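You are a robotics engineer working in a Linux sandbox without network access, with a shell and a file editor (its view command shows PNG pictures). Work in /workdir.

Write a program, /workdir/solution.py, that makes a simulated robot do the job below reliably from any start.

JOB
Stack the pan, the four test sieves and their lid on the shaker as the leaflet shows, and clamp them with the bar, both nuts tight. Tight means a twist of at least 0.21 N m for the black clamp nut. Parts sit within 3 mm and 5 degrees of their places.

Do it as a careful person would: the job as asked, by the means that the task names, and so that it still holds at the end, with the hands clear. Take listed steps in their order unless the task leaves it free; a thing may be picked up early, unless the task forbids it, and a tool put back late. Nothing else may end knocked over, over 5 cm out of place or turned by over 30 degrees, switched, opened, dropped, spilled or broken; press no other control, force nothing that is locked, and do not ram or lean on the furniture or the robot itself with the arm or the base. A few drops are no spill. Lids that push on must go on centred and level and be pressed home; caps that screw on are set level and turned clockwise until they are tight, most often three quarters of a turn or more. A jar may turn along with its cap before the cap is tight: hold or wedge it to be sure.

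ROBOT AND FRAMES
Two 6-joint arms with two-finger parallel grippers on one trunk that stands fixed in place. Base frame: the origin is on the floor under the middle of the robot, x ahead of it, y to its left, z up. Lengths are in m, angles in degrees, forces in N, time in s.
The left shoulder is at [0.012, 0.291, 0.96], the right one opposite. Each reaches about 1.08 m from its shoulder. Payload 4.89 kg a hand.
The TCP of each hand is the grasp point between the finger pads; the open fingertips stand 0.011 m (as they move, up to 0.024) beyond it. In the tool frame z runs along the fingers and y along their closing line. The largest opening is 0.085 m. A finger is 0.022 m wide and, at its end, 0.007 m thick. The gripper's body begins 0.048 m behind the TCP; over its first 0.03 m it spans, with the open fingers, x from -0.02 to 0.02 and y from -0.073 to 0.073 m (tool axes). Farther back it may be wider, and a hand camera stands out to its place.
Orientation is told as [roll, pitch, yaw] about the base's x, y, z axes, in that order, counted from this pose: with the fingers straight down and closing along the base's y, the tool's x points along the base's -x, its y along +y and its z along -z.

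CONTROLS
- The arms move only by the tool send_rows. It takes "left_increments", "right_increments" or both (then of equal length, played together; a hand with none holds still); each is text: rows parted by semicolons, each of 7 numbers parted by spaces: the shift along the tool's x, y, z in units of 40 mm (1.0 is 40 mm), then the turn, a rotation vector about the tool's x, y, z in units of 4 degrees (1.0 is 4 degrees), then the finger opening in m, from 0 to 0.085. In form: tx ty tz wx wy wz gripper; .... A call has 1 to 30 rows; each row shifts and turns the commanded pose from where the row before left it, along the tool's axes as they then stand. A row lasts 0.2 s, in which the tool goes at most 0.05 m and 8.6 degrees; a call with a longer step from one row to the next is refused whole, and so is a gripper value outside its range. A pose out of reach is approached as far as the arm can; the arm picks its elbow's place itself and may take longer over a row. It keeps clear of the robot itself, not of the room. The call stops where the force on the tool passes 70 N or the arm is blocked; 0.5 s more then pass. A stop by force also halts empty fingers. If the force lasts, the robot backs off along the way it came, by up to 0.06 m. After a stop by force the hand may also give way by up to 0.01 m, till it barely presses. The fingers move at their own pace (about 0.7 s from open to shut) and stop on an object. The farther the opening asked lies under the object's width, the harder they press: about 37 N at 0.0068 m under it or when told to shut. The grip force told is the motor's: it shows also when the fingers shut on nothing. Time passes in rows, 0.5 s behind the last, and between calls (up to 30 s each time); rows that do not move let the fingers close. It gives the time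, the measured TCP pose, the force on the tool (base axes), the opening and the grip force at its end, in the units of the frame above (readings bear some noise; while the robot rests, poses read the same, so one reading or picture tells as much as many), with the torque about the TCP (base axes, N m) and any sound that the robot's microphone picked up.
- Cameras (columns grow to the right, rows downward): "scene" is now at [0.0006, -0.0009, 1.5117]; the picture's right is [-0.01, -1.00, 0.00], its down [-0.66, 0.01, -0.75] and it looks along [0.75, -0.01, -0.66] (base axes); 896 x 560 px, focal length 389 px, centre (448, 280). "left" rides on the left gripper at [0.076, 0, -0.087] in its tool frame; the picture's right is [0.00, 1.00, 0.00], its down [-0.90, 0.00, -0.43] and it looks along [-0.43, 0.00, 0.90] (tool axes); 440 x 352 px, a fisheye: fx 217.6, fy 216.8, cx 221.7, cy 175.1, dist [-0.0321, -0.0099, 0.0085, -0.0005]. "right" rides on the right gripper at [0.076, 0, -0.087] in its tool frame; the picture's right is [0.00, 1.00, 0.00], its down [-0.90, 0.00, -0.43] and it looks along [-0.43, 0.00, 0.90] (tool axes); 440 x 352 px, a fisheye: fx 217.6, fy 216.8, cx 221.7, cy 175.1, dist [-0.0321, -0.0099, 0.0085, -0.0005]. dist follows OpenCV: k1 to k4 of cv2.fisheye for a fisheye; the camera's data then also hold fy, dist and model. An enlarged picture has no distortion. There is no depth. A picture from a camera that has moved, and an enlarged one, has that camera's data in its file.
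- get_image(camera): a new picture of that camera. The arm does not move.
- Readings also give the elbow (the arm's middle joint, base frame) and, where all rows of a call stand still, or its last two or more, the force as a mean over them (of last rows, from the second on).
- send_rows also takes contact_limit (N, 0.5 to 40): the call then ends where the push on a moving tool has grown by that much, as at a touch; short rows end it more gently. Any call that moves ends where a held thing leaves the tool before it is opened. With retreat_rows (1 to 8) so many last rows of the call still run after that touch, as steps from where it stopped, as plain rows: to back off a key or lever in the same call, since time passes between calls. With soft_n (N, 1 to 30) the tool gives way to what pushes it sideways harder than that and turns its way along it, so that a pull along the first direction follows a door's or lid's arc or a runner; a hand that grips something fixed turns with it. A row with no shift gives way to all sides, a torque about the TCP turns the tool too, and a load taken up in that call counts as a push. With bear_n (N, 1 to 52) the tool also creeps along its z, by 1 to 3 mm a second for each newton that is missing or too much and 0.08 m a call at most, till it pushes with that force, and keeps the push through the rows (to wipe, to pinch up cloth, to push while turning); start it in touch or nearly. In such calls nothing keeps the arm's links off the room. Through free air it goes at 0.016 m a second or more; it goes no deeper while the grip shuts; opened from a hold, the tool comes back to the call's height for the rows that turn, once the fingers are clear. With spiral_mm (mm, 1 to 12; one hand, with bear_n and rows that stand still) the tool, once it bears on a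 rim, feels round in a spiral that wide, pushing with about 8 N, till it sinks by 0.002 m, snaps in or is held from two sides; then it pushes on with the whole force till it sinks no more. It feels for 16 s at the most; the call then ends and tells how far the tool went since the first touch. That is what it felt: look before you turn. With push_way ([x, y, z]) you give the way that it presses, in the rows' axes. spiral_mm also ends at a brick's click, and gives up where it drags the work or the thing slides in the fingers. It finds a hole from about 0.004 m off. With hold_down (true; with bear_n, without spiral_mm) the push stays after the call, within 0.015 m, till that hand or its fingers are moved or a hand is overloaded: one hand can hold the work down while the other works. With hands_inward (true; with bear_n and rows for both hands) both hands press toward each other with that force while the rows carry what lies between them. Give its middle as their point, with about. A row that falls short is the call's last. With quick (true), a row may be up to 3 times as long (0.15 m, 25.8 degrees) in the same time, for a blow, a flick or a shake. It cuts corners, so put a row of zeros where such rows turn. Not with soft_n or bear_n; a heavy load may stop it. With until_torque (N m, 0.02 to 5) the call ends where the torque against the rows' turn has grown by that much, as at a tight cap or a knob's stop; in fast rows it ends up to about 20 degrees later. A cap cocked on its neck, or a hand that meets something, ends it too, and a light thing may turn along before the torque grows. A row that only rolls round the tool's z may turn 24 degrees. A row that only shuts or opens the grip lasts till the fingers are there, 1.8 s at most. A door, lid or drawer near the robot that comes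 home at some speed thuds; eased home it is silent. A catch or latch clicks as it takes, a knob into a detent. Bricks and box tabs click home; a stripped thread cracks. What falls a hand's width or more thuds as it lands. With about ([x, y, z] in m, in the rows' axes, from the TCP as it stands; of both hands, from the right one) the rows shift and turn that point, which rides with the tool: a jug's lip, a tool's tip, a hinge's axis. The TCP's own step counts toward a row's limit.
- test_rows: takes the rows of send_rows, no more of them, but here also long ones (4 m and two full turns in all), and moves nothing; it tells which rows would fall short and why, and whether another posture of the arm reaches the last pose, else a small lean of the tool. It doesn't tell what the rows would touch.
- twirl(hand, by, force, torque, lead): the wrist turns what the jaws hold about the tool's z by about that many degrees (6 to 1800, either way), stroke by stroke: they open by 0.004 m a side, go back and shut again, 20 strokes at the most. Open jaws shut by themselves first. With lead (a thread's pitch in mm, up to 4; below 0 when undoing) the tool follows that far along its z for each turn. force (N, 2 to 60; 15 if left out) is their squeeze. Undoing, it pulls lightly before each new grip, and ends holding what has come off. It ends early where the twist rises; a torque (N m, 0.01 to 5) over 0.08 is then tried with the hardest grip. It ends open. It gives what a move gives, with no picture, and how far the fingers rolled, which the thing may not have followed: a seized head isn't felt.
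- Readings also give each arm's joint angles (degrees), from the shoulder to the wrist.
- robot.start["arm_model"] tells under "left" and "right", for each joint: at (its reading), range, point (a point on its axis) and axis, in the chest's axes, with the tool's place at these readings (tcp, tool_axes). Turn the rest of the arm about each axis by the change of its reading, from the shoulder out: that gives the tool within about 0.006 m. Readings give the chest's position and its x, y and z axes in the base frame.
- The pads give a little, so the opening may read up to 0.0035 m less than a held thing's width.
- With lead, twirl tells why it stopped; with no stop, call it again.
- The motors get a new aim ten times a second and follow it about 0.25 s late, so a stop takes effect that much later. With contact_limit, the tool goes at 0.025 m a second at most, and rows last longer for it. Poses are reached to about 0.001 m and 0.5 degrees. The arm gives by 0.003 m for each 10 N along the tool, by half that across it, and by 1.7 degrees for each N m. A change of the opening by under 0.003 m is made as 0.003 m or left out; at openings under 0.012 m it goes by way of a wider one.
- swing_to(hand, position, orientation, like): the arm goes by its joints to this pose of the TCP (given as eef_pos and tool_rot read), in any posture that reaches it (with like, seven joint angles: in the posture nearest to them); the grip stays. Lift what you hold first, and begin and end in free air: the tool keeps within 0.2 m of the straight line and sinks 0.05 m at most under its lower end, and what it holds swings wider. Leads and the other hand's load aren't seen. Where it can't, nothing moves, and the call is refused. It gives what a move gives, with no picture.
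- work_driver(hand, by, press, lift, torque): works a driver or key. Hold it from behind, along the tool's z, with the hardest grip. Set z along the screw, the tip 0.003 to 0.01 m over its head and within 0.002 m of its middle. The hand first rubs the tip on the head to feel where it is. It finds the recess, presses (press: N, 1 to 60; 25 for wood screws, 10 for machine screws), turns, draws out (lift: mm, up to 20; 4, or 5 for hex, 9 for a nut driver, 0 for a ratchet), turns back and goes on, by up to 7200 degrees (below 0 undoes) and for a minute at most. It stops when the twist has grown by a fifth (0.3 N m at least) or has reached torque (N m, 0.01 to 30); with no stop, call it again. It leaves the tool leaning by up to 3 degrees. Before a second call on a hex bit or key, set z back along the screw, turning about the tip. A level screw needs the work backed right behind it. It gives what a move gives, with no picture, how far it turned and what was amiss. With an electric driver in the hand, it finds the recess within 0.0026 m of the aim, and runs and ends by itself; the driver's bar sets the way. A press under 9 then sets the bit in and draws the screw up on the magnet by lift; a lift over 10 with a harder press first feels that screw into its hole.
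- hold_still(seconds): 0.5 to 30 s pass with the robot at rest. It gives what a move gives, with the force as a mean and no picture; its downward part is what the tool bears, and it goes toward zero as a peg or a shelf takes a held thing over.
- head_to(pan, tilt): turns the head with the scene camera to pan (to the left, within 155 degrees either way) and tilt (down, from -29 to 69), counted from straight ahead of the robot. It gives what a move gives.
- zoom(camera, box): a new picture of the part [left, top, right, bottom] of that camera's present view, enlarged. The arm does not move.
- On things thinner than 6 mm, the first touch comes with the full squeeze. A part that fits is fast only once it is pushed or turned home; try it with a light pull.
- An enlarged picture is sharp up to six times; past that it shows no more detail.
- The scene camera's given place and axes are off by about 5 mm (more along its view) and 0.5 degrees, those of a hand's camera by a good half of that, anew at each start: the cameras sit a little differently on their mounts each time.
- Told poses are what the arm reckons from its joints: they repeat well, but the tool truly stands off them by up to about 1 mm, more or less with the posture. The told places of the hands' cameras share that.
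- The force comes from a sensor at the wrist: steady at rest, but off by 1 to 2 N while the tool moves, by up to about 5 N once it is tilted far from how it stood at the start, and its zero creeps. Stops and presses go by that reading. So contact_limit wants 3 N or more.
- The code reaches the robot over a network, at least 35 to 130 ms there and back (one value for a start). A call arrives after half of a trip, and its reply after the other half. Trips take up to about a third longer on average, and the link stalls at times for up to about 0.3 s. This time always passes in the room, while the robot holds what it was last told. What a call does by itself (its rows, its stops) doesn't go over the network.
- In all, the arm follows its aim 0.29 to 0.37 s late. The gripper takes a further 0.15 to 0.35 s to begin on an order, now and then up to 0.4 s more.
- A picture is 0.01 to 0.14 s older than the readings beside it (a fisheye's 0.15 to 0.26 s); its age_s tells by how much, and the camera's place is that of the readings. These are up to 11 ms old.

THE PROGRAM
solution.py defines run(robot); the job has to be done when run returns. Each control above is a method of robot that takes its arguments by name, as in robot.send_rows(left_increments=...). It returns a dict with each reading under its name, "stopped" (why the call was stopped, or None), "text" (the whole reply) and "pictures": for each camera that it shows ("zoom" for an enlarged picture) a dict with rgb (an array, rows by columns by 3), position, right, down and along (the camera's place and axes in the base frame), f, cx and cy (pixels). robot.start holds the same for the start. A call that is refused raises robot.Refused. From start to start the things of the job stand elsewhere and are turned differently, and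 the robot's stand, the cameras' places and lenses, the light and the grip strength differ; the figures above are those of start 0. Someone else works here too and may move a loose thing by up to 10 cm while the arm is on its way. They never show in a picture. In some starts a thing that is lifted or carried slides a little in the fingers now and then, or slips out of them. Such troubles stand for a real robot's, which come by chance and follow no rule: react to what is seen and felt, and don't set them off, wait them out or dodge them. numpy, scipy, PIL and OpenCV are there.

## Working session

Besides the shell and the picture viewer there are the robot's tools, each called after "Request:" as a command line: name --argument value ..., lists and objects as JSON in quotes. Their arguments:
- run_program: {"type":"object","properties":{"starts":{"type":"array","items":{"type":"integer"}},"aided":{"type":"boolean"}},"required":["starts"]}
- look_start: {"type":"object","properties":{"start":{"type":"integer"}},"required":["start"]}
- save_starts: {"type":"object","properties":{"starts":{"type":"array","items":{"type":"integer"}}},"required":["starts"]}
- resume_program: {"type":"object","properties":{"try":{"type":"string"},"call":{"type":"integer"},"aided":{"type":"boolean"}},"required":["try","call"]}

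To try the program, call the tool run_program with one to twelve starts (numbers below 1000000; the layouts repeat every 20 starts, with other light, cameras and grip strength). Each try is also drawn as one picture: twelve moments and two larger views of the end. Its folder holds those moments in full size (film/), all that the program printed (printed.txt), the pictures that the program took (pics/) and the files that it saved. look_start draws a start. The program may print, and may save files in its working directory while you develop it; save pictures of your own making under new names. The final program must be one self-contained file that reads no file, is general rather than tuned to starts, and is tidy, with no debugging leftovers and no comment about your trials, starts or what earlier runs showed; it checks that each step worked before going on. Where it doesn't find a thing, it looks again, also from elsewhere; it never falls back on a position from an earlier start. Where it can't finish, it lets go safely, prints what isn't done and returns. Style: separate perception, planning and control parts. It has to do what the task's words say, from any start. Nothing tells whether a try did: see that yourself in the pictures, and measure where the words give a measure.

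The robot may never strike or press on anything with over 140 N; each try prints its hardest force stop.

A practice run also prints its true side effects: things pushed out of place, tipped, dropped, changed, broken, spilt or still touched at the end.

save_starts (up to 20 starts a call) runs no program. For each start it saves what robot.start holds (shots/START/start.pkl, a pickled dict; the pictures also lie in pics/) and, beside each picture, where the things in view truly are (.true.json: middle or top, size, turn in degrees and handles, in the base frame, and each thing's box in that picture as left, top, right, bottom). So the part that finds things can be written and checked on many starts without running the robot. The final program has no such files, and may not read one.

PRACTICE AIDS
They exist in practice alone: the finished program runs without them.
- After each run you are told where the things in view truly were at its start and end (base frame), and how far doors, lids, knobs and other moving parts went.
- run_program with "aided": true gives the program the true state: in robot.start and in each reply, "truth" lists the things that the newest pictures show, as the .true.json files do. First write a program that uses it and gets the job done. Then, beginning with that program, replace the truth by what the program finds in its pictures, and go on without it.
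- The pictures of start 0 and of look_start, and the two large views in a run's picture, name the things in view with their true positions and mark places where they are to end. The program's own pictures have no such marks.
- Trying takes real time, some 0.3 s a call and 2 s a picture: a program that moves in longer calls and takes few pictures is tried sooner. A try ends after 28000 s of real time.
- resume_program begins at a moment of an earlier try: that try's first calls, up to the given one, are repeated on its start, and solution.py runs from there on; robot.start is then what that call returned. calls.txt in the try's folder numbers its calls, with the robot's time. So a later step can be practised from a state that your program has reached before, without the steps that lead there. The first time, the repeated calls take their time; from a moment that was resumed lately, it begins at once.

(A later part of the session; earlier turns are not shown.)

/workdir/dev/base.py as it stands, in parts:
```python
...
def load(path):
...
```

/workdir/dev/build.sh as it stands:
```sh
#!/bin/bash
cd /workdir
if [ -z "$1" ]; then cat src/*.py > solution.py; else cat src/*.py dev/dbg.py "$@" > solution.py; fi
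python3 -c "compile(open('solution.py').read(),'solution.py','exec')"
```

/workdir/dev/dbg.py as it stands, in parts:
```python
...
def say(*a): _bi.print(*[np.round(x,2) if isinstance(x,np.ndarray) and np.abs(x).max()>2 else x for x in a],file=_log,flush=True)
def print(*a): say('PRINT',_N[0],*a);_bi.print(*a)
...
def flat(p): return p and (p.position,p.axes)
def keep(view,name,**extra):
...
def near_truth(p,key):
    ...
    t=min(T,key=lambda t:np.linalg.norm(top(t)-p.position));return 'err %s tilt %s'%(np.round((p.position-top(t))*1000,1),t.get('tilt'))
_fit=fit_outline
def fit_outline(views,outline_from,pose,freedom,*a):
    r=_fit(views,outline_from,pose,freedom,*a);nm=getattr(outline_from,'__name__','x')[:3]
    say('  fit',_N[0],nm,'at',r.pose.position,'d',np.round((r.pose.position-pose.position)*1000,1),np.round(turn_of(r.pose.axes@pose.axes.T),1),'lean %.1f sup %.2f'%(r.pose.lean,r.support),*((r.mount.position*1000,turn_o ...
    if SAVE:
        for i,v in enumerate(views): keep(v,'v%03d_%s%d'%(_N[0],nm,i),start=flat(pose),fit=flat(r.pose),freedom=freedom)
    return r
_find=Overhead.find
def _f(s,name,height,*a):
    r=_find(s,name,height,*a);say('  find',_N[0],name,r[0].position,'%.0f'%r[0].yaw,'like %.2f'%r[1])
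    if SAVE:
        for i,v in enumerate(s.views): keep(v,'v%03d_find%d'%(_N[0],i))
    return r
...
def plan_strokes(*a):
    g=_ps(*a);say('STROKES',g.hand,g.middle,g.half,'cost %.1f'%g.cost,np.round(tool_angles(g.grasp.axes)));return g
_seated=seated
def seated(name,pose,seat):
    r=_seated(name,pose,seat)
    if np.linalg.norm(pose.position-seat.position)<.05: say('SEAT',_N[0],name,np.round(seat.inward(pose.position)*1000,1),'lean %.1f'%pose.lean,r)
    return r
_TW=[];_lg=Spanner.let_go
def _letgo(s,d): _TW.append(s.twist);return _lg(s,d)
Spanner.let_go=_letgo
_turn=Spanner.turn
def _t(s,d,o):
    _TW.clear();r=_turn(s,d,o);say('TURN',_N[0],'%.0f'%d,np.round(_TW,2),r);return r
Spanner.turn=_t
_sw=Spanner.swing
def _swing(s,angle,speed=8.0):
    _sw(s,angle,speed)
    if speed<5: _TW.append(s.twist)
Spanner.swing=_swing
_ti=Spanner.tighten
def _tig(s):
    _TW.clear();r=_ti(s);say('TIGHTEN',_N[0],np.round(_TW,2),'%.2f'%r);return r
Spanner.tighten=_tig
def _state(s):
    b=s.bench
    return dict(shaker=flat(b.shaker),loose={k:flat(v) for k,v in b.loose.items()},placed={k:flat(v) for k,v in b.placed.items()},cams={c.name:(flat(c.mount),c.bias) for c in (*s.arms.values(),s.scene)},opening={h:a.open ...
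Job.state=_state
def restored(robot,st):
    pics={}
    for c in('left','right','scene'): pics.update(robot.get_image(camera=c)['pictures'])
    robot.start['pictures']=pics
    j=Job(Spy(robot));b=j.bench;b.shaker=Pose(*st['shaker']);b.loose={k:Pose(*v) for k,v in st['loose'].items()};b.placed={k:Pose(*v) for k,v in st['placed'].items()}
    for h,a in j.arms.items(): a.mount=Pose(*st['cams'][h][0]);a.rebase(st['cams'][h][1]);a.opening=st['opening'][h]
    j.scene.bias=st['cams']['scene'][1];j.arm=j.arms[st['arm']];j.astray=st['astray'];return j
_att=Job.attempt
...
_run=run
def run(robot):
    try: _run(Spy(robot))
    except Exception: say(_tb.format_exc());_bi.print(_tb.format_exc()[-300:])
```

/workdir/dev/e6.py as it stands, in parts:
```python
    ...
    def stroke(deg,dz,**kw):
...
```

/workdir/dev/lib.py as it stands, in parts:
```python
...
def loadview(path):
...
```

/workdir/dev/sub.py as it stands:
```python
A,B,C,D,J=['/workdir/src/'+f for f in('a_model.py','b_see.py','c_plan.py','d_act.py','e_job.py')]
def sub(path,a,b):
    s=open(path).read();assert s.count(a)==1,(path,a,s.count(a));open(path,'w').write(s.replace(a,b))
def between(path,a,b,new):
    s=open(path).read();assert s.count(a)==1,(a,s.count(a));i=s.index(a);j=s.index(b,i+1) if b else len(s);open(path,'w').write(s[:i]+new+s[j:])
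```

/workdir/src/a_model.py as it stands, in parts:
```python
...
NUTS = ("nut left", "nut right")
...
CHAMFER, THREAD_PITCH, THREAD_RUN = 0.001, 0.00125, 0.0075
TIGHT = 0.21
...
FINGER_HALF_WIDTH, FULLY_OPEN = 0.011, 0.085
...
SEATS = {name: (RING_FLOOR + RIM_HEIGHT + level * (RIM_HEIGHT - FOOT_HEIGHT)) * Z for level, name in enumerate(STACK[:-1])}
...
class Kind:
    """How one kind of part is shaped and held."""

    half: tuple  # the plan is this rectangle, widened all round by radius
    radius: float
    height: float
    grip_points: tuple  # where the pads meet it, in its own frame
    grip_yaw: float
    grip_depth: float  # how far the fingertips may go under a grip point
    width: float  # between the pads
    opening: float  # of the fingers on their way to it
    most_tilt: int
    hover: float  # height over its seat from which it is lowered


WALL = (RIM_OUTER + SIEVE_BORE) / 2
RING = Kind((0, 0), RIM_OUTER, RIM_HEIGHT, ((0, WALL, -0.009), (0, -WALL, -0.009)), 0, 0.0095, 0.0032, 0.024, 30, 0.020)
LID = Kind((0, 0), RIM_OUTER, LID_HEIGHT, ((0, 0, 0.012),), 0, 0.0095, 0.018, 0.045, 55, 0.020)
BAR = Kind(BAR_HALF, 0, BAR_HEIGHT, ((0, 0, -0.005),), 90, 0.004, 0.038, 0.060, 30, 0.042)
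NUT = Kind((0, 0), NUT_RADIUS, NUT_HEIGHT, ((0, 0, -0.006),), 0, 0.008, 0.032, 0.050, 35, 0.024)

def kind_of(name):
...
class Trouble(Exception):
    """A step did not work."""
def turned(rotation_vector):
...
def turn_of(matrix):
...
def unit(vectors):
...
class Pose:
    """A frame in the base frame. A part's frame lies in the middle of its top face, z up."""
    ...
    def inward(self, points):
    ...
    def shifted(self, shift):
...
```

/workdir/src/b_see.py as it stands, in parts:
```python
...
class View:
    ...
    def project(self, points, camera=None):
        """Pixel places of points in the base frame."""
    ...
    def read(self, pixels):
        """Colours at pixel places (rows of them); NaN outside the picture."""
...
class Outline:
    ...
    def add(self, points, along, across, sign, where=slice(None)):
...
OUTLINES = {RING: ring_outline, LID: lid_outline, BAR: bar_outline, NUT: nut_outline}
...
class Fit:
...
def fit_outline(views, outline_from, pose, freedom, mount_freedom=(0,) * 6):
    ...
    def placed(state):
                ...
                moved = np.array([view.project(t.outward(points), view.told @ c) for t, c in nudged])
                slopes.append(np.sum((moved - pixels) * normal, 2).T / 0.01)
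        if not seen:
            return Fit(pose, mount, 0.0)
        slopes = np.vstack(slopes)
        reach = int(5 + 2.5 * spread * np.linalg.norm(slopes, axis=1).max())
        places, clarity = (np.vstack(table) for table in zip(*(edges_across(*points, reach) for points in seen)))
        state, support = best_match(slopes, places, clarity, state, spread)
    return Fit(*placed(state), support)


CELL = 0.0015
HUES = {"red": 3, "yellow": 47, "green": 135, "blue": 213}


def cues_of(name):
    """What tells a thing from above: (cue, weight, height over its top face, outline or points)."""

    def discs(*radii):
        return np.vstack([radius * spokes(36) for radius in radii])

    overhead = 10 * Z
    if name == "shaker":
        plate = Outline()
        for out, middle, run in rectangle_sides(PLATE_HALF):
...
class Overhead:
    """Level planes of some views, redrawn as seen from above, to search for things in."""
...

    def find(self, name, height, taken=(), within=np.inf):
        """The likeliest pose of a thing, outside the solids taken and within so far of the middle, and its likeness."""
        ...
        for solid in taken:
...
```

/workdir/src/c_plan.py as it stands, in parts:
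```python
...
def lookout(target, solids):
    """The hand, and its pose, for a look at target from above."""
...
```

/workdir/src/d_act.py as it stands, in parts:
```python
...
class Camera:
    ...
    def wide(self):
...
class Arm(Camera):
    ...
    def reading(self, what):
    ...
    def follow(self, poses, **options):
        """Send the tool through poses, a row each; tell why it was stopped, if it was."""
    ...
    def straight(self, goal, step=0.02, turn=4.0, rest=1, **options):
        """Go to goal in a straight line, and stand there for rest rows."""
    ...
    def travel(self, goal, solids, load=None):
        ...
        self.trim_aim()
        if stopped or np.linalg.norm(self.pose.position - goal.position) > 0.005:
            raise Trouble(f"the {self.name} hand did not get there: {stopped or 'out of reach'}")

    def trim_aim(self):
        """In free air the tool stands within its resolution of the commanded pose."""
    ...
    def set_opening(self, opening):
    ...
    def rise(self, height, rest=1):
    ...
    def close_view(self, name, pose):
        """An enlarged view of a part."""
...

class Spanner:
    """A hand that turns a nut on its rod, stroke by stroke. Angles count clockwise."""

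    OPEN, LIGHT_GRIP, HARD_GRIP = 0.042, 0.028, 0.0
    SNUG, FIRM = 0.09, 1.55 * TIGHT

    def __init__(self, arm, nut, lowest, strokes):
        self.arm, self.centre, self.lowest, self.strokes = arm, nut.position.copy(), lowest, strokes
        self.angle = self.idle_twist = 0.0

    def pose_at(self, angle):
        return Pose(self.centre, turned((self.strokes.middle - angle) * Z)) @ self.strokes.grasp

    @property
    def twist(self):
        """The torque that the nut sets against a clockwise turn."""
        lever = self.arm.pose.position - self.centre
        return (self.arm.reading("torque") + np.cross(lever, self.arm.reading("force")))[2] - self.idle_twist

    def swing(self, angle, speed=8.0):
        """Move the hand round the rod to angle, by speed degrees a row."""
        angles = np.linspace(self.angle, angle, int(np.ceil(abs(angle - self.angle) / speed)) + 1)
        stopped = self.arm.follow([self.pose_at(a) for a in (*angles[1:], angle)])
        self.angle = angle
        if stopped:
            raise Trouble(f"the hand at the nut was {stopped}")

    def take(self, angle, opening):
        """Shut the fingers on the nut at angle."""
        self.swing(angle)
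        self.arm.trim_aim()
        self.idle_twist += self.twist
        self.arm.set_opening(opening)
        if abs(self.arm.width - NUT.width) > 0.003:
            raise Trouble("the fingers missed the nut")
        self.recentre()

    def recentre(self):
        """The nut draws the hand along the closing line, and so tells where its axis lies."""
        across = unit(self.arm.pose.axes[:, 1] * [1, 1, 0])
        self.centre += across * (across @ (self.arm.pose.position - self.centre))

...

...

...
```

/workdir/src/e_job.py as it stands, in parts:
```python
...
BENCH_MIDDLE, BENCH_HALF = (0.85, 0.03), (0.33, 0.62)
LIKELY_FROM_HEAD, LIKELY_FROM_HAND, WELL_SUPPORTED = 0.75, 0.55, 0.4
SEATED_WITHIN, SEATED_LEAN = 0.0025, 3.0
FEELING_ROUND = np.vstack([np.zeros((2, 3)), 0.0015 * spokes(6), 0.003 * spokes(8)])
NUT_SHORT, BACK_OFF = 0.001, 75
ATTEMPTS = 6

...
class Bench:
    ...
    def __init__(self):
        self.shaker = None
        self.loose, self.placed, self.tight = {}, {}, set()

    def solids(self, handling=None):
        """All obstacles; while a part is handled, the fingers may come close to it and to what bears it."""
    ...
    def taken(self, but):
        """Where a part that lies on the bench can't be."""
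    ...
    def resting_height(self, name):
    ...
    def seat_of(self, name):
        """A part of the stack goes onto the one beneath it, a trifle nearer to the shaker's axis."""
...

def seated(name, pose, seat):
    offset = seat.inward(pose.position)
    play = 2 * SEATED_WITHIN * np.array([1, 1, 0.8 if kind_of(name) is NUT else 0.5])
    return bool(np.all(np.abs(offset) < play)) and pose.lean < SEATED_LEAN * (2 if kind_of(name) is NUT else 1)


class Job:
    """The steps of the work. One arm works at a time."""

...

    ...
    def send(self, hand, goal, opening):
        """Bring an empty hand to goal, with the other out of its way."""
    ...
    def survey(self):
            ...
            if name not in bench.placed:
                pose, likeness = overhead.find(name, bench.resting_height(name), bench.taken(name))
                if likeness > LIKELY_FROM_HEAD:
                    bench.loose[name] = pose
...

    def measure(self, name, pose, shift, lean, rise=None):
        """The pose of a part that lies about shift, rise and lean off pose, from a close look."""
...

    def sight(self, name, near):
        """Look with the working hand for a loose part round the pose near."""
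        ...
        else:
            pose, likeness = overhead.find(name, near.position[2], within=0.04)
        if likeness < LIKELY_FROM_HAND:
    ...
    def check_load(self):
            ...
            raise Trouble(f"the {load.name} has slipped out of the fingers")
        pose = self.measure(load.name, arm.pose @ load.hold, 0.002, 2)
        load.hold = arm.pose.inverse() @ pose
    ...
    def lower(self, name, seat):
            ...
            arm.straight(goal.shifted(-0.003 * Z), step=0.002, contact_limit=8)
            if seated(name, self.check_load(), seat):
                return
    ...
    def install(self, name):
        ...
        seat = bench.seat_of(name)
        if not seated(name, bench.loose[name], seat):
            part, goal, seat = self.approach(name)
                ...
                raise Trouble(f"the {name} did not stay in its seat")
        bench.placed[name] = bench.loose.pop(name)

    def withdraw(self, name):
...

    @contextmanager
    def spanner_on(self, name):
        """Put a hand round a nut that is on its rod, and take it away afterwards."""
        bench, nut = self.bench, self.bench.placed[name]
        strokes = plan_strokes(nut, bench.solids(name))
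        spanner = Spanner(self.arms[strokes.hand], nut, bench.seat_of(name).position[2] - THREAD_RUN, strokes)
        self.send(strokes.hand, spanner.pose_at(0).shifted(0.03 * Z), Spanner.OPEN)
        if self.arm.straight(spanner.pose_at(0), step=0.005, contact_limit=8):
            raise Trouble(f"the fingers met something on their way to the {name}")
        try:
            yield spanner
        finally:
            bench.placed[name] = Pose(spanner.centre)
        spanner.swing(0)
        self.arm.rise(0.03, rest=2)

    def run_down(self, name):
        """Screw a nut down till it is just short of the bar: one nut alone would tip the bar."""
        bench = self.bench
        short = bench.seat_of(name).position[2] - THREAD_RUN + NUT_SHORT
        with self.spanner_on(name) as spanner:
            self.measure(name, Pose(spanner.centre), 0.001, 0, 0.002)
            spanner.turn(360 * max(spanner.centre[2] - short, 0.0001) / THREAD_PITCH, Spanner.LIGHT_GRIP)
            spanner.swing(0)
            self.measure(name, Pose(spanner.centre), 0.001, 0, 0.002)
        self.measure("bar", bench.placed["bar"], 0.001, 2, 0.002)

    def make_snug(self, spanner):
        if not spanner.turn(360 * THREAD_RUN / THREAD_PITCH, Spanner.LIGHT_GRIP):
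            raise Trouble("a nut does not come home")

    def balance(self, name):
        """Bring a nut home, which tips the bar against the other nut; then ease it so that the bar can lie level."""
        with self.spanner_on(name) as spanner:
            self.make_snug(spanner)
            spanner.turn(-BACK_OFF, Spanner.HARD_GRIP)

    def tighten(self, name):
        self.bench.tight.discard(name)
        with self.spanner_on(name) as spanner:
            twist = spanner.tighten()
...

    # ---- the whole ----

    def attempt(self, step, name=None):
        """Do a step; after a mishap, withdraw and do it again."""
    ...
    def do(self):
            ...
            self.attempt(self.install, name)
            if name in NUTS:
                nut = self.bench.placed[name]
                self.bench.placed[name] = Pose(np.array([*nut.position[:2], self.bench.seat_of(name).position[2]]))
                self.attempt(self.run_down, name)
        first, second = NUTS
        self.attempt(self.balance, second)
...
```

```bash
cd /workdir && cp -r src src_v2 && cat > tmp/edit1.py <<'EOF'
exec(open('/workdir/dev/sub.py').read())
# model
sub(A,'''    hover: float  # height over its seat from which it is lowered
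''','''    hover: float  # height over its seat from which it is lowered
    least_support: float  # that the edges in a picture give to its outline
''')
sub(A,'0.0032, 0.024, 30, 0.020)','0.0032, 0.024, 30, 0.020, 0.5)')
sub(A,'0.018, 0.045, 55, 0.020)','0.018, 0.045, 55, 0.020, 0.33)')
sub(A,'0.038, 0.060, 30, 0.042)','0.038, 0.060, 30, 0.042, 0.42)')
sub(A,'0.032, 0.050, 35, 0.024)','0.032, 0.050, 35, 0.024, 0.45)')
# perception
sub(B,'''    return Fit(*placed(state), support)

''','''    return Fit(*placed(state), support)


def fit_part(view, kind, pose, shift, lean, rise=None):
    """A part that lies about shift, rise and lean off pose."""
    return fit_outline([view], OUTLINES[kind], pose, [shift, shift, rise or shift, lean, lean, 2 * (kind is BAR)])


def fit_held_part(view, kind, pose):
    """A part between the fingers, where it may have slid and swung."""
    play = [0.0015, 0.005, 0.005, 9, 2, 2] if kind is BAR else [0.005, 0.0015, 0.005, 2, 9, 0]
    starts = pose, fit_outline([view], OUTLINES[kind], pose, play).pose
    still, slid = (fit_part(view, kind, start, 0.002, 2) for start in starts)
    return slid if slid.support > still.support + 0.02 else still

''')
between(B,'    def find(self, name',None,'''    def find(self, name, height, taken=(), within=np.inf, favour=0.0):
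        """The likeliest pose of a thing, outside the solids taken and within so far of the middle, and its likeness.

        Close to the middle, the likeness is raised by favour.
        """
        from_middle = np.linalg.norm(self.grid - self.grid.mean((0, 1)), axis=-1)
        free = from_middle < within
        for solid in taken:
            free &= solid.distance(self.grid + solid.pose.position[2] * Z) > 0.004
        yaws = {"bar": np.arange(-90, 90, 3), "shaker": np.arange(-30, 31, 2)}.get(name, [0])
        cues, found = cues_of(name), []
        for yaw in yaws:
            scores = np.where(free, self.likeness(cues, height, yaw), -1)
            cell = np.unravel_index(scores.argmax(), scores.shape)
            found.append((Pose(self.grid[cell] + height * Z, turned(yaw * Z)), scores[cell], from_middle[cell]))
        pose, likeness, distance = max(found, key=lambda match: match[1])
        return pose, likeness + favour * (distance < 0.015)
''')
# control
sub(D,'goal.position) > 0.005:','goal.position) > 0.015:')
between(D,'class Spanner:',None,'''class Spanner:
    """A hand that turns a nut on its rod, stroke by stroke. Angles count clockwise."""

    OPEN, LIGHT_GRIP, HARD_GRIP = 0.042, 0.028, 0.0
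    FIRM = 1.25 * TIGHT

    def __init__(self, arm, nut, strokes):
        self.arm, self.centre, self.strokes, self.angle = arm, nut.position.copy(), strokes, 0.0

    def pose_at(self, angle):
        return Pose(self.centre, turned((self.strokes.middle - angle) * Z)) @ self.strokes.grasp

    @property
    def twist(self):
        """The torque about the rod, against a clockwise turn, as the sensor reads it."""
        lever = self.arm.pose.position - self.centre
        return (self.arm.reading("torque") + np.cross(lever, self.arm.reading("force")))[2]

    def swing(self, angle, speed=8.0):
        """Move the hand round the rod to angle, by speed degrees a row."""
        angles = np.linspace(self.angle, angle, int(np.ceil(abs(angle - self.angle) / speed)) + 1)
        stopped = self.arm.follow([self.pose_at(a) for a in (*angles[1:], angle)])
        self.angle = angle
        if stopped:
            raise Trouble(f"the hand at the nut was stopped: {stopped}")

    def take(self, opening):
        self.arm.trim_aim()
        self.arm.set_opening(opening)
        if abs(self.arm.width - NUT.width) > 0.003:
            raise Trouble("the fingers missed the nut")
        self.recentre()

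    def recentre(self):
        """The nut draws the hand along the closing line, and so tells where its axis lies."""
        across = unit(self.arm.pose.axes[:, 1] * [1, 1, 0])
        self.centre += across * (across @ (self.arm.pose.position - self.centre))

    def run_down(self, length):
        """Screw the nut down its thread by length."""
        degrees = 360 * length / THREAD_PITCH
        count = int(np.ceil(degrees / (2 * self.strokes.half)))
        for _ in range(count):
            self.swing(-degrees / count / 2)
            self.take(self.LIGHT_GRIP)
            self.swing(degrees / count / 2)
            self.recentre()
            self.arm.set_opening(self.OPEN)
            self.centre[2] -= length / count

    def hard_stroke(self):
        """One stroke with the hardest grip; give the twist that the nut stood at its end.

        On a fast nut the pads ride over the facets, so the twist comes in waves; the empty hand gives the zero.
        """
        half = self.strokes.half
        self.swing(-half)
        zero_before = self.twist
        self.take(self.HARD_GRIP)
        angles, twists = half - 7.5 * np.arange(5, -1, -1), []
        for angle in angles:
            self.swing(angle, speed=2.5 if twists else 8.0)
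            twists.append(self.twist)
        self.arm.set_opening(self.OPEN)
        return np.sort(twists - np.interp(angles, (-half, half), (zero_before, self.twist)))[-2]

    def tighten(self):
        """Turn on till the nut has stood firm in two strokes running; give the twist that it stood in both."""
        twists = [0.0]
        while min(twists[-2:]) < self.FIRM and len(twists) <= 10:
            twists.append(self.hard_stroke())
        return min(twists[-2:])
''')
# job
sub(J,'''LIKELY_FROM_HEAD, LIKELY_FROM_HAND, WELL_SUPPORTED = 0.75, 0.55, 0.4
SEATED_WITHIN, SEATED_LEAN = 0.0025, 3.0
''','''LIKELY_FROM_HEAD, LIKELY_FROM_HAND, WELL_SUPPORTED = 0.75, 0.6, 0.4
''')
sub(J,'NUT_SHORT, BACK_OFF = 0.001, 75\n','RUN_DOWN = dict(zip(NUTS, (THREAD_RUN - 0.0006, THREAD_RUN - 0.0001)))\n')
between(J,'def seated(name','class Job','''def seated(pose, seat):
    x, y, z = seat.inward(pose.position)
    return np.hypot(x, y) < 0.005 and -0.004 < z < 0.003 and pose.lean < 3.5


''')
s=open(J).read()
s=s.replace('seated(name, ','seated(')
open(J,'w').write(s)
sub(J,'''        self.loose, self.placed, self.tight = {}, {}, set()
''','''        self.loose, self.placed, self.thread_start, self.tight = {}, {}, {}, set()
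''')
between(J,'    def measure(self','    def sight(self','''    def measure(self, name, pose, *freedom, fitter=fit_part):
        """The pose of a part that lies near pose, from a close look."""
        kind = kind_of(name)
        fit = fitter(self.arm.close_view(name, pose), kind, pose, *freedom)
        if fit.support < kind.least_support:
            raise Trouble(f"the {name} is not where it was expected")
        return fit.pose

''')
sub(J,'overhead.find(name, bench.resting_height(name), bench.taken(name))\n        else:','overhead.find(name, bench.resting_height(name), bench.taken(name), favour=0.2)\n        else:')
sub(J,'within=0.04)','within=0.04, favour=0.1)')
sub(J,'self.measure(load.name, arm.pose @ load.hold, 0.002, 2)','self.measure(load.name, arm.pose @ load.hold, fitter=fit_held_part)')
sub(J,'''        bench.placed[name] = bench.loose.pop(name)
''','''        bench.placed[name] = bench.loose.pop(name)
''')
between(J,'    @contextmanager','    # ---- the whole','''    @contextmanager
    def spanner_on(self, name):
        """Put a hand round a nut that is on its rod, and take it away afterwards."""
        bench = self.bench
        strokes = plan_strokes(bench.placed[name], bench.solids(name))
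        spanner = Spanner(self.arms[strokes.hand], bench.placed[name], strokes)
        self.send(strokes.hand, spanner.pose_at(0).shifted(0.03 * Z), Spanner.OPEN)
        if self.arm.straight(spanner.pose_at(0), step=0.005, contact_limit=8):
            raise Trouble(f"the fingers met something on their way to the {name}")
        try:
            yield spanner
        finally:
            bench.placed[name] = Pose(spanner.centre)
        self.arm.rise(0.03, rest=2)

    def descent(self, name, spanner):
        """How far a nut has come down its thread, by comparing with the first look at it."""
        spanner.swing(0)
        height = self.measure(name, Pose(spanner.centre), 0.001, 0, 0.002).position[2]
        return self.bench.thread_start.setdefault(name, height) - height

    def run_down(self, name):
        """Screw a nut down till it is just short of the bar: one nut alone would tip the bar."""
        with self.spanner_on(name) as spanner:
            for _ in range(4):
                descent = self.descent(name, spanner)
                if RUN_DOWN[name] - descent < 0.0008:
                    return
                spanner.centre[2] = self.bench.seat_of(name).position[2] - descent
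                spanner.run_down(RUN_DOWN[name] - descent)
            raise Trouble(f"the {name} does not run down its thread")

    def tighten(self, name):
        self.bench.tight.discard(name)
        with self.spanner_on(name) as spanner:
            twist = spanner.tighten()
            if twist < 1.05 * TIGHT:
                raise Trouble(f"the {name} stands a twist of only {twist:.2f} N m")
            if self.descent(name, spanner) < THREAD_RUN - 0.0025:
                raise Trouble(f"the {name} stands too high")
        self.bench.tight.add(name)
        print(f"the {name} stands a twist of {twist:.2f} N m")

''')
between(J,'            if name in NUTS:\n                nut =','\n\ndef run(robot)','''            if name in NUTS:
                self.attempt(self.run_down, name)
        for name in (*NUTS, NUTS[0]):
            self.attempt(self.tighten, name)
''')
sub(J,'''        bench.placed[name] = bench.loose.pop(name)
''','''        pose = bench.loose.pop(name)
        bench.placed[name] = Pose(np.array([*pose.position[:2], bench.seat_of(name).position[2]])) if name in NUTS else pose
''')
# debug wrappers
G='/workdir/dev/dbg.py'
sub(G,"def _f(s,name,height,*a):\n    r=_find(s,name,height,*a)","def _f(s,name,height,*a,**k):\n    r=_find(s,name,height,*a,**k)")
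between(G,'_seated=seated','def _state','''_seated=seated
def seated(pose,seat):
    r=_seated(pose,seat)
    if np.linalg.norm(pose.position-seat.position)<.05: say('SEAT',_N[0],np.round(seat.inward(pose.position)*1000,1),'lean %.1f'%pose.lean,r)
    return r
_TW=[];_tw=Spanner.twist.fget
def _twist(s): r=_tw(s);_TW.append(r);return r
Spanner.twist=property(_twist)
_hs=Spanner.hard_stroke
def _hard(s):
    _TW.clear();r=_hs(s);say('HARD',_N[0],np.round(_TW,2),'%.2f'%r);return r
Spanner.hard_stroke=_hard
_de=Job.descent
def _descent(s,name,sp):
    r=_de(s,name,sp);say('DESCENT',_N[0],name,'%.2f'%(r*1000));return r
Job.descent=_descent
_fh=fit_held_part
def _held(view,kind,pose):
    global _QUIET
    _QUIET=True;r=_fh(view,kind,pose);_QUIET=False;nm=OUTLINES[kind].__name__[:3]
    say('  held',_N[0],nm,'at',r.pose.position,'d',np.round((r.pose.position-pose.position)*1000,1),np.round(turn_of(r.pose.axes@pose.axes.T),1),'lean %.1f sup %.2f'%(r.pose.lean,r.support),near_truth(r.pose,nm))
    if SAVE: keep(view,'v%03d_%s0'%(_N[0],nm),start=flat(pose),fit=flat(r.pose),freedom=None)
    return r
fit_held_part=_held
''')
sub(G,"    r=_fit(views,outline_from,pose,freedom,*a);nm=","    r=_fit(views,outline_from,pose,freedom,*a)\n    if _QUIET: return r\n    nm=")
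sub(G,"_fit=fit_outline\n","_fit=fit_outline;_QUIET=False\n")
sub(G,"astray=s.astray)","astray=s.astray,thread=b.thread_start)")
sub(G,"j.astray=st['astray'];","j.astray=st['astray'];b.thread_start=st.get('thread',{});")
EOF
python3 tmp/edit1.py && dev/build.sh /dev/null && cat dev/lib.py dev/t8.py dev/stats.py && grep -h SEAT runs/016_start2*/log.txt | grep nut
```

```text
import glob,pickle,json,sys,os,time
from PIL import Image
exec(''.join(open(f).read() for f in sorted(glob.glob('/workdir/src/*.py'))))
np.set_printoptions(precision=4,suppress=True,linewidth=200)
def loadview(path):
    d=pickle.load(open(path+'.pk','rb'));p=dict(d['picture'],rgb=np.array(Image.open(path+'.png').convert('RGB')))
    v=View(p,Pose(np.zeros(3)),np.zeros(3),d['hand'] and Pose(*d['hand']),d['opening']);v.camera=v.told=Pose(*d['camera']);v.d=d;return v
exec(open('/workdir/dev/lib.py').read())
import collections
from multiprocessing import Pool
K=dict(rin=RING,lid=LID,bar=BAR,nut=NUT)
def one(f):
    v=loadview(f[:-3]);k=f.split('_')[-1][:3]
    if k not in K or list(v.d['freedom'][:4])!=[.002,.002,.002,2] or abs(v.opening-K[k].width)>.003: return []
    rng=np.random.default_rng(hash(f)%1000);true=Pose(*v.d['fit']);out=[]
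    for mag in(0,1,2):
        s=np.array([rng.uniform(-4,4)*mag*(k!='rin'),0,rng.uniform(-4,4)*mag])/1000;r=np.array([0,rng.uniform(-9,9)*mag,0])
        wide=[.005,.0015,.005,2,9,0]
        if k=='bar': s=s[[1,0,2]];r=r[[1,0,2]];wide=[.0015,.005,.005,9,2,2]
        p=true@Pose(s,turned(r));t=time.time()
        n=fit_outline([v],OUTLINES[K[k]],p,v.d['freedom']);w=fit_outline([v],OUTLINES[K[k]],p,wide);w2=fit_outline([v],OUTLINES[K[k]],w.pose,v.d['freedom'])
        ok=lambda a:np.linalg.norm(a.pose.position-true.position)<.0008 and np.linalg.norm(turn_of(a.pose.axes@true.axes.T)[:2])<1.5
        b=w2 if w2.support>n.support+.02 else n
        out.append((k,mag,ok(n),ok(w2),ok(b),b.support,time.time()-t))
    return out
fs=sorted(glob.glob('/workdir/runs/%s*/v*0.pk'%sys.argv[1]));fs=[f for i,f in enumerate(fs) if 'rin' not in f or i%3==0]
R=collections.defaultdict(list)
for o in Pool(os.cpu_count()).map(one,fs):
    for k,mag,*x in o: R[k,mag].append(x)
for k in sorted(R): a=np.array(R[k],float);print(k,len(a),a[:,:3].mean(0).round(2),'bad sup',a[a[:,2]==0,3].round(2),'%.1fs'%a[:,4].mean())
import re,sys,glob,collections,numpy as np
S=collections.defaultdict(list)
for pat in sys.argv[1:]:
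  for f in sorted(glob.glob(f'/workdir/runs/{pat}*/log.txt')):
    step=''
    for l in open(f):
        if l.startswith('=='): step=l.split()[1]
        m=re.match(r'  find \d+ (\w+).*like (.*)',l)
        if m: S['like %s %s'%('head' if step in('survey','find_shaker') else 'hand',m.group(1))].append(float(m.group(2)))
        m=re.match(r'  fit \d+ (\w+).*sup ([\d.]+)',l)
        if m: S['sup '+m.group(1)].append(float(m.group(2)))
        m=re.match(r'SEAT \d+ (\w+).*\[(.*)\] lean ([\d.]+) True',l)
        if m:
            k=m.group(1) if m.group(1) in('lid','bar','nut','pan') else 'sieve';v=np.array(m.group(2).split(),float)
            S['seat z '+k].append(v[2]);S['seat lean '+k].append(float(m.group(3)))
for k in sorted(S): v=np.sort(S[k]);print('%-18s n%-3d'%(k,len(v)),v[:3],np.median(v).round(2),v[-2:])
SEAT 175 nut left [-1.2  0.5  1. ] lean 0.6 True
SEAT 178 nut left [-0.8  0.3  0.5] lean 0.2 True
SEAT 267 nut right [-1.   0.1  0.5] lean 0.2 True
SEAT 270 nut right [-1.4 -0.   0.6] lean 0.2 True
SEAT 178 nut left [-0.9  0.   0.3] lean 0.2 True
SEAT 181 nut left [-0.7 -0.1  0.6] lean 0.6 True
SEAT 257 nut right [-0.9  0.1  0.2] lean 0.1 True
SEAT 260 nut right [-0.9 -0.1 -0.2] lean 0.3 True
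SEAT 175 nut left [-1.1  0.3  0.6] lean 0.8 True
SEAT 178 nut left [-0.9 -0.   0.2] lean 0.4 True
SEAT 254 nut right [-0.8  0.3 -0.1] lean 0.7 True
SEAT 257 nut right [-0.6  0.1 -0.4] lean 0.2 True
SEAT 175 nut left [-0.5 -0.1  0.3] lean 0.5 True
SEAT 178 nut left [-0.8 -0.3  0.8] lean 0.5 True
SEAT 254 nut right [-0.9  0.2  0.5] lean 0.1 True
SEAT 257 nut right [-0.8  0.3 -0.2] lean 0.4 True
```

```bash
cd /workdir && python3 dev/stats.py 016; grep -h "SEAT" runs/016_start2*/log.txt | grep -E "pan|bar|lid" 
```

```text
like hand bar      n4   [0.92 0.94 0.95] 0.94 [0.95 1.02]
like hand blue     n5   [0.74 0.74 0.79] 0.79 [0.84 1.23]
like hand green    n4   [0.65 0.67 0.68] 0.68 [0.68 0.7 ]
like hand lid      n4   [0.81 0.81 0.83] 0.82 [0.83 0.88]
like hand nut      n10  [0.97 0.99 0.99] 1.06 [1.16 1.19]
like hand pan      n4   [0.61 0.64 0.67] 0.66 [0.67 0.76]
like hand red      n4   [0.77 0.78 0.8 ] 0.79 [0.8  0.85]
like hand shaker   n4   [0.69 0.69 0.7 ] 0.7 [0.7  0.73]
like hand yellow   n4   [0.86 0.87 0.88] 0.88 [0.88 0.89]
like head bar      n4   [1.03 1.1  1.11] 1.1 [1.11 1.14]
like head blue     n4   [1.38 1.4  1.41] 1.4 [1.41 1.41]
like head green    n4   [1.34 1.37 1.39] 1.38 [1.39 1.4 ]
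like head lid      n4   [0.9  0.9  1.01] 0.96 [1.01 1.04]
like head nut      n8   [1.05 1.07 1.08] 1.08 [1.09 1.09]
like head pan      n4   [0.89 0.91 0.91] 0.91 [0.91 0.93]
like head red      n4   [1.5  1.53 1.55] 1.54 [1.55 1.57]
like head shaker   n4   [1.07 1.08 1.08] 1.08 [1.08 1.09]
like head yellow   n4   [1.53 1.54 1.55] 1.54 [1.55 1.62]
seat lean bar      n11  [0.4 0.4 0.6] 1.3 [2.1 2.7]
seat lean lid      n8   [0.1 0.2 0.2] 0.2 [0.7 0.8]
seat lean nut      n16  [0.1 0.1 0.2] 0.35 [0.7 0.8]
seat lean pan      n8   [0.  0.1 0.1] 0.2 [0.2 0.3]
seat lean sieve    n32  [0. 0. 0.] 0.1 [0.3 0.4]
seat z bar         n11  [-2.1 -1.9 -1.8] 0.2 [0.8 2. ]
seat z lid         n8   [-1.5 -1.2 -1.2] -0.85 [-0.4 -0.2]
seat z nut         n16  [-0.4 -0.2 -0.2] 0.4 [0.8 1. ]
seat z pan         n8   [-0.2 -0.   0. ] 0.15 [0.5 0.5]
seat z sieve       n32  [-0.4 -0.2 -0.2] 0.25 [0.4 0.6]
sup bar            n32  [0.55 0.57 0.59] 0.68 [0.85 0.85]
sup lid            n20  [0.43 0.52 0.53] 0.62 [0.72 0.76]
sup nut            n58  [0.61 0.61 0.61] 0.69 [0.75 0.75]
sup rin            n121 [0.65 0.69 0.74] 0.83 [0.89 0.89]
sup rod            n13  [0.54 0.57 0.58] 0.63 [0.67 0.69]
sup sha            n12  [0.73 0.74 0.75] 0.77 [0.8  0.81]
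SEAT 44 pan [ 0.   0.6 -0.2] lean 0.3 True
SEAT 47 pan [-0.2 -0.   0.4] lean 0.2 True
SEAT 137 lid [ 1.5 -0.5 -0.5] lean 0.8 True
SEAT 140 lid [ 1.5 -0.2 -1.2] lean 0.7 True
SEAT 157 bar [-0.3  0.3  0.2] lean 0.6 True
SEAT 160 bar [-0.2  0.  -1.1] lean 1.0 True
SEAT 530 bar [ 1.3 -1.3  2. ] lean 1.7 True
SEAT 44 pan [ 0.5 -0.8  0.2] lean 0.2 True
SEAT 47 pan [ 0.5 -0.4  0.5] lean 0.1 True
SEAT 140 lid [ 0.8 -0.1 -0.4] lean 0.2 True
SEAT 143 lid [ 2.  -0.1 -1.5] lean 0.2 True
SEAT 160 bar [0.8 0.1 0.8] lean 1.3 True
SEAT 163 bar [ 0.8  0.6 -1.9] lean 0.4 True
SEAT 711 bar [-2.   0.4  0.7] lean 2.1 True
SEAT 44 pan [ 0.1 -0.3 -0. ] lean 0.2 True
SEAT 47 pan [ 0.2 -0.3  0.5] lean 0.1 True
SEAT 137 lid [ 0.4  0.1 -0.5] lean 0.1 True
SEAT 140 lid [ 1.1  0.1 -1.2] lean 0.5 True
SEAT 157 bar [0.5 0.3 0.8] lean 1.3 True
SEAT 160 bar [ 0.9  0.6 -1.8] lean 0.4 True
SEAT 770 bar [ 0.2 -0.2  0.4] lean 2.7 True
SEAT 44 pan [-0.2 -0.3  0. ] lean 0.2 True
SEAT 47 pan [-0.1 -0.3  0.1] lean 0.0 True
SEAT 137 lid [ 0.8 -0.4 -0.2] lean 0.2 True
SEAT 140 lid [ 1.2 -0.4 -1.2] lean 0.2 True
SEAT 157 bar [-0.7 -0.1  0.1] lean 0.9 True
SEAT 160 bar [-0.3  0.1 -2.1] lean 1.3 True
SEAT 1219 bar [ 1.2 -0.6  2.8] lean 2.4 False
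```

```bash
cd /workdir && cat > tmp/edit2.py <<'EOF'
exec(open('/workdir/dev/sub.py').read())
between(J,'def seated(pose','class Job','''def seated(name, pose, seat):
    play = 1 if kind_of(name) is RING else 2
    x, y, z = seat.inward(pose.position)
    return np.hypot(x, y) < 0.005 and -0.004 < z < 0.0015 * play and pose.lean < 1.5 * play


''')
s=open(J).read()
s=s.replace('seated(self.','seated(name, self.').replace('seated(bench.','seated(name, bench.')
open(J,'w').write(s)
G='/workdir/dev/dbg.py'
sub(G,"def seated(pose,seat):\n    r=_seated(pose,seat)","def seated(name,pose,seat):\n    r=_seated(name,pose,seat)")
sub(G,"say('SEAT',_N[0],np","say('SEAT',_N[0],name,np")
EOF
python3 tmp/edit2.py; grep -n "seated(" src/*.py
cat > dev/t9.py <<'EOF'
exec(open('/workdir/dev/lib.py').read())
import re
for run in sorted(glob.glob('/workdir/runs/016*')):
    st=pickle.load(open(run+'/state_029.pk','rb')) if os.path.exists(run+'/state_029.pk') else pickle.load(open(sorted(glob.glob(run+'/state*'))[2],'rb'))
    sh=Pose(*st['shaker']);name=None;out=[]
    for l in open(run+'/log.txt'):
        m=re.match(r'== install (.*) from',l)
        if m: name=m.group(1)
        m=re.match(r'  find (\d+) ',l)
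        if m and name:
            v=loadview(run+'/v%03d_find0'%int(m.group(1)))
            if v.hand is None: continue
            seat=sh@Pose(SEATS[name]);px=v.project(seat.position[None])[0]
            if not np.isfinite(v.read(px[None,None])).all(): continue
            p,l=Overhead([v],seat.position[:2],(.22,.22)).find(name,seat.position[2],within=.04,favour=.1)
            out.append('%s %.2f'%(name,l))
    print(run[-7:],out)
EOF
python3 dev/t9.py
```

```text
src/e_job.py:65:def seated(name, pose, seat):
src/e_job.py:280:            if seated(name, self.check_load(), seat):
src/e_job.py:299:        if not seated(name, bench.loose[name], seat):
src/e_job.py:306:            if not seated(name, bench.loose[name], seat):
start21 []
start22 []
start23 []
start29 []
```

```bash
cd /workdir && cat > dev/e10.py <<'EOF'

_inst=Job.install
def install(s,name):
    _inst(s,name)
    names=list(SEATS);b=s.bench
    if name in NUTS[1:]: return
    nxt=names[names.index(name)+1]
    s.send(*lookout(b.seat_of(nxt).position,b.solids()),FULLY_OPEN)
    v=s.arm.wide();say('PROBE',name,nxt)
    for n in (name,nxt):
        seat=b.seat_of(n);p,l=Overhead([v],seat.position[:2],(.22,.22)).find(n,seat.position[2],within=.04,favour=.1)
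        f=fit_part(s.arm.close_view(n,p),kind_of(n),p,.0025,3,.005);seated(n,f.pose,seat)
Job.install=install
EOF
dev/build.sh dev/e10.py
```

```text
(no output)
```

Request:
run_program --starts '[30]' --aided true

```text
start 30: the program ran to its end; ended at 1799 s after 803 calls; force stops 0; side effects: none; picture: runs/017_start30/film.png
truly, at the start (base frame, m): steel catch pan middle [0.797, -0.156, 0.756], turned -95.0 degrees; blue test sieve middle [0.938, 0.452, 0.756], turned -111.0 degrees; green test sieve middle [0.905, -0.343, 0.756], turned -74.0 degrees; yellow test sieve middle [0.708, 0.312, 0.756], turned -109.0 degrees; red test sieve middle [0.906, 0.265, 0.756], turned -84.0 degrees; sieve lid middle [0.987, -0.134, 0.757], turned -67.0 degrees; clamp bar middle [0.748, 0.062, 0.758], turned -91.0 degrees; black clamp nut middle [0.646, 0.142, 0.748], turned 16.0 degrees; black clamp nut middle [0.658, -0.096, 0.748], turned 29.0 degrees; bar rest middle [0.748, 0.062, 0.746], turned -91.0 degrees
truly, at the end (base frame, m): steel catch pan middle [0.876, 0.051, 0.81], turned -95.0 degrees; blue test sieve middle [0.876, 0.051, 0.835], turned -111.0 degrees; green test sieve middle [0.876, 0.051, 0.86], turned -72.0 degrees; yellow test sieve middle [0.875, 0.051, 0.885], turned -113.0 degrees; red test sieve middle [0.875, 0.051, 0.91], turned -85.0 degrees; sieve lid middle [0.875, 0.051, 0.936], turned -67.0 degrees; clamp bar middle [0.875, 0.051, 0.935], turned -90.0 degrees; black clamp nut middle [0.875, 0.124, 0.948], turned -106.0 degrees; black clamp nut middle [0.875, -0.024, 0.948], turned -121.0 degrees
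the nut right does not run down its thread; trying again
the nut right does not run down its thread; trying again
the nut right does not run down its thread; trying again
the nut right does not run down its thread; trying again
the nut right does not run down its thread; trying again
the nut right does not run down its thread; trying again
Giving up: 6 attempts have failed
the nut left is not tight; the nut right is not tight
```

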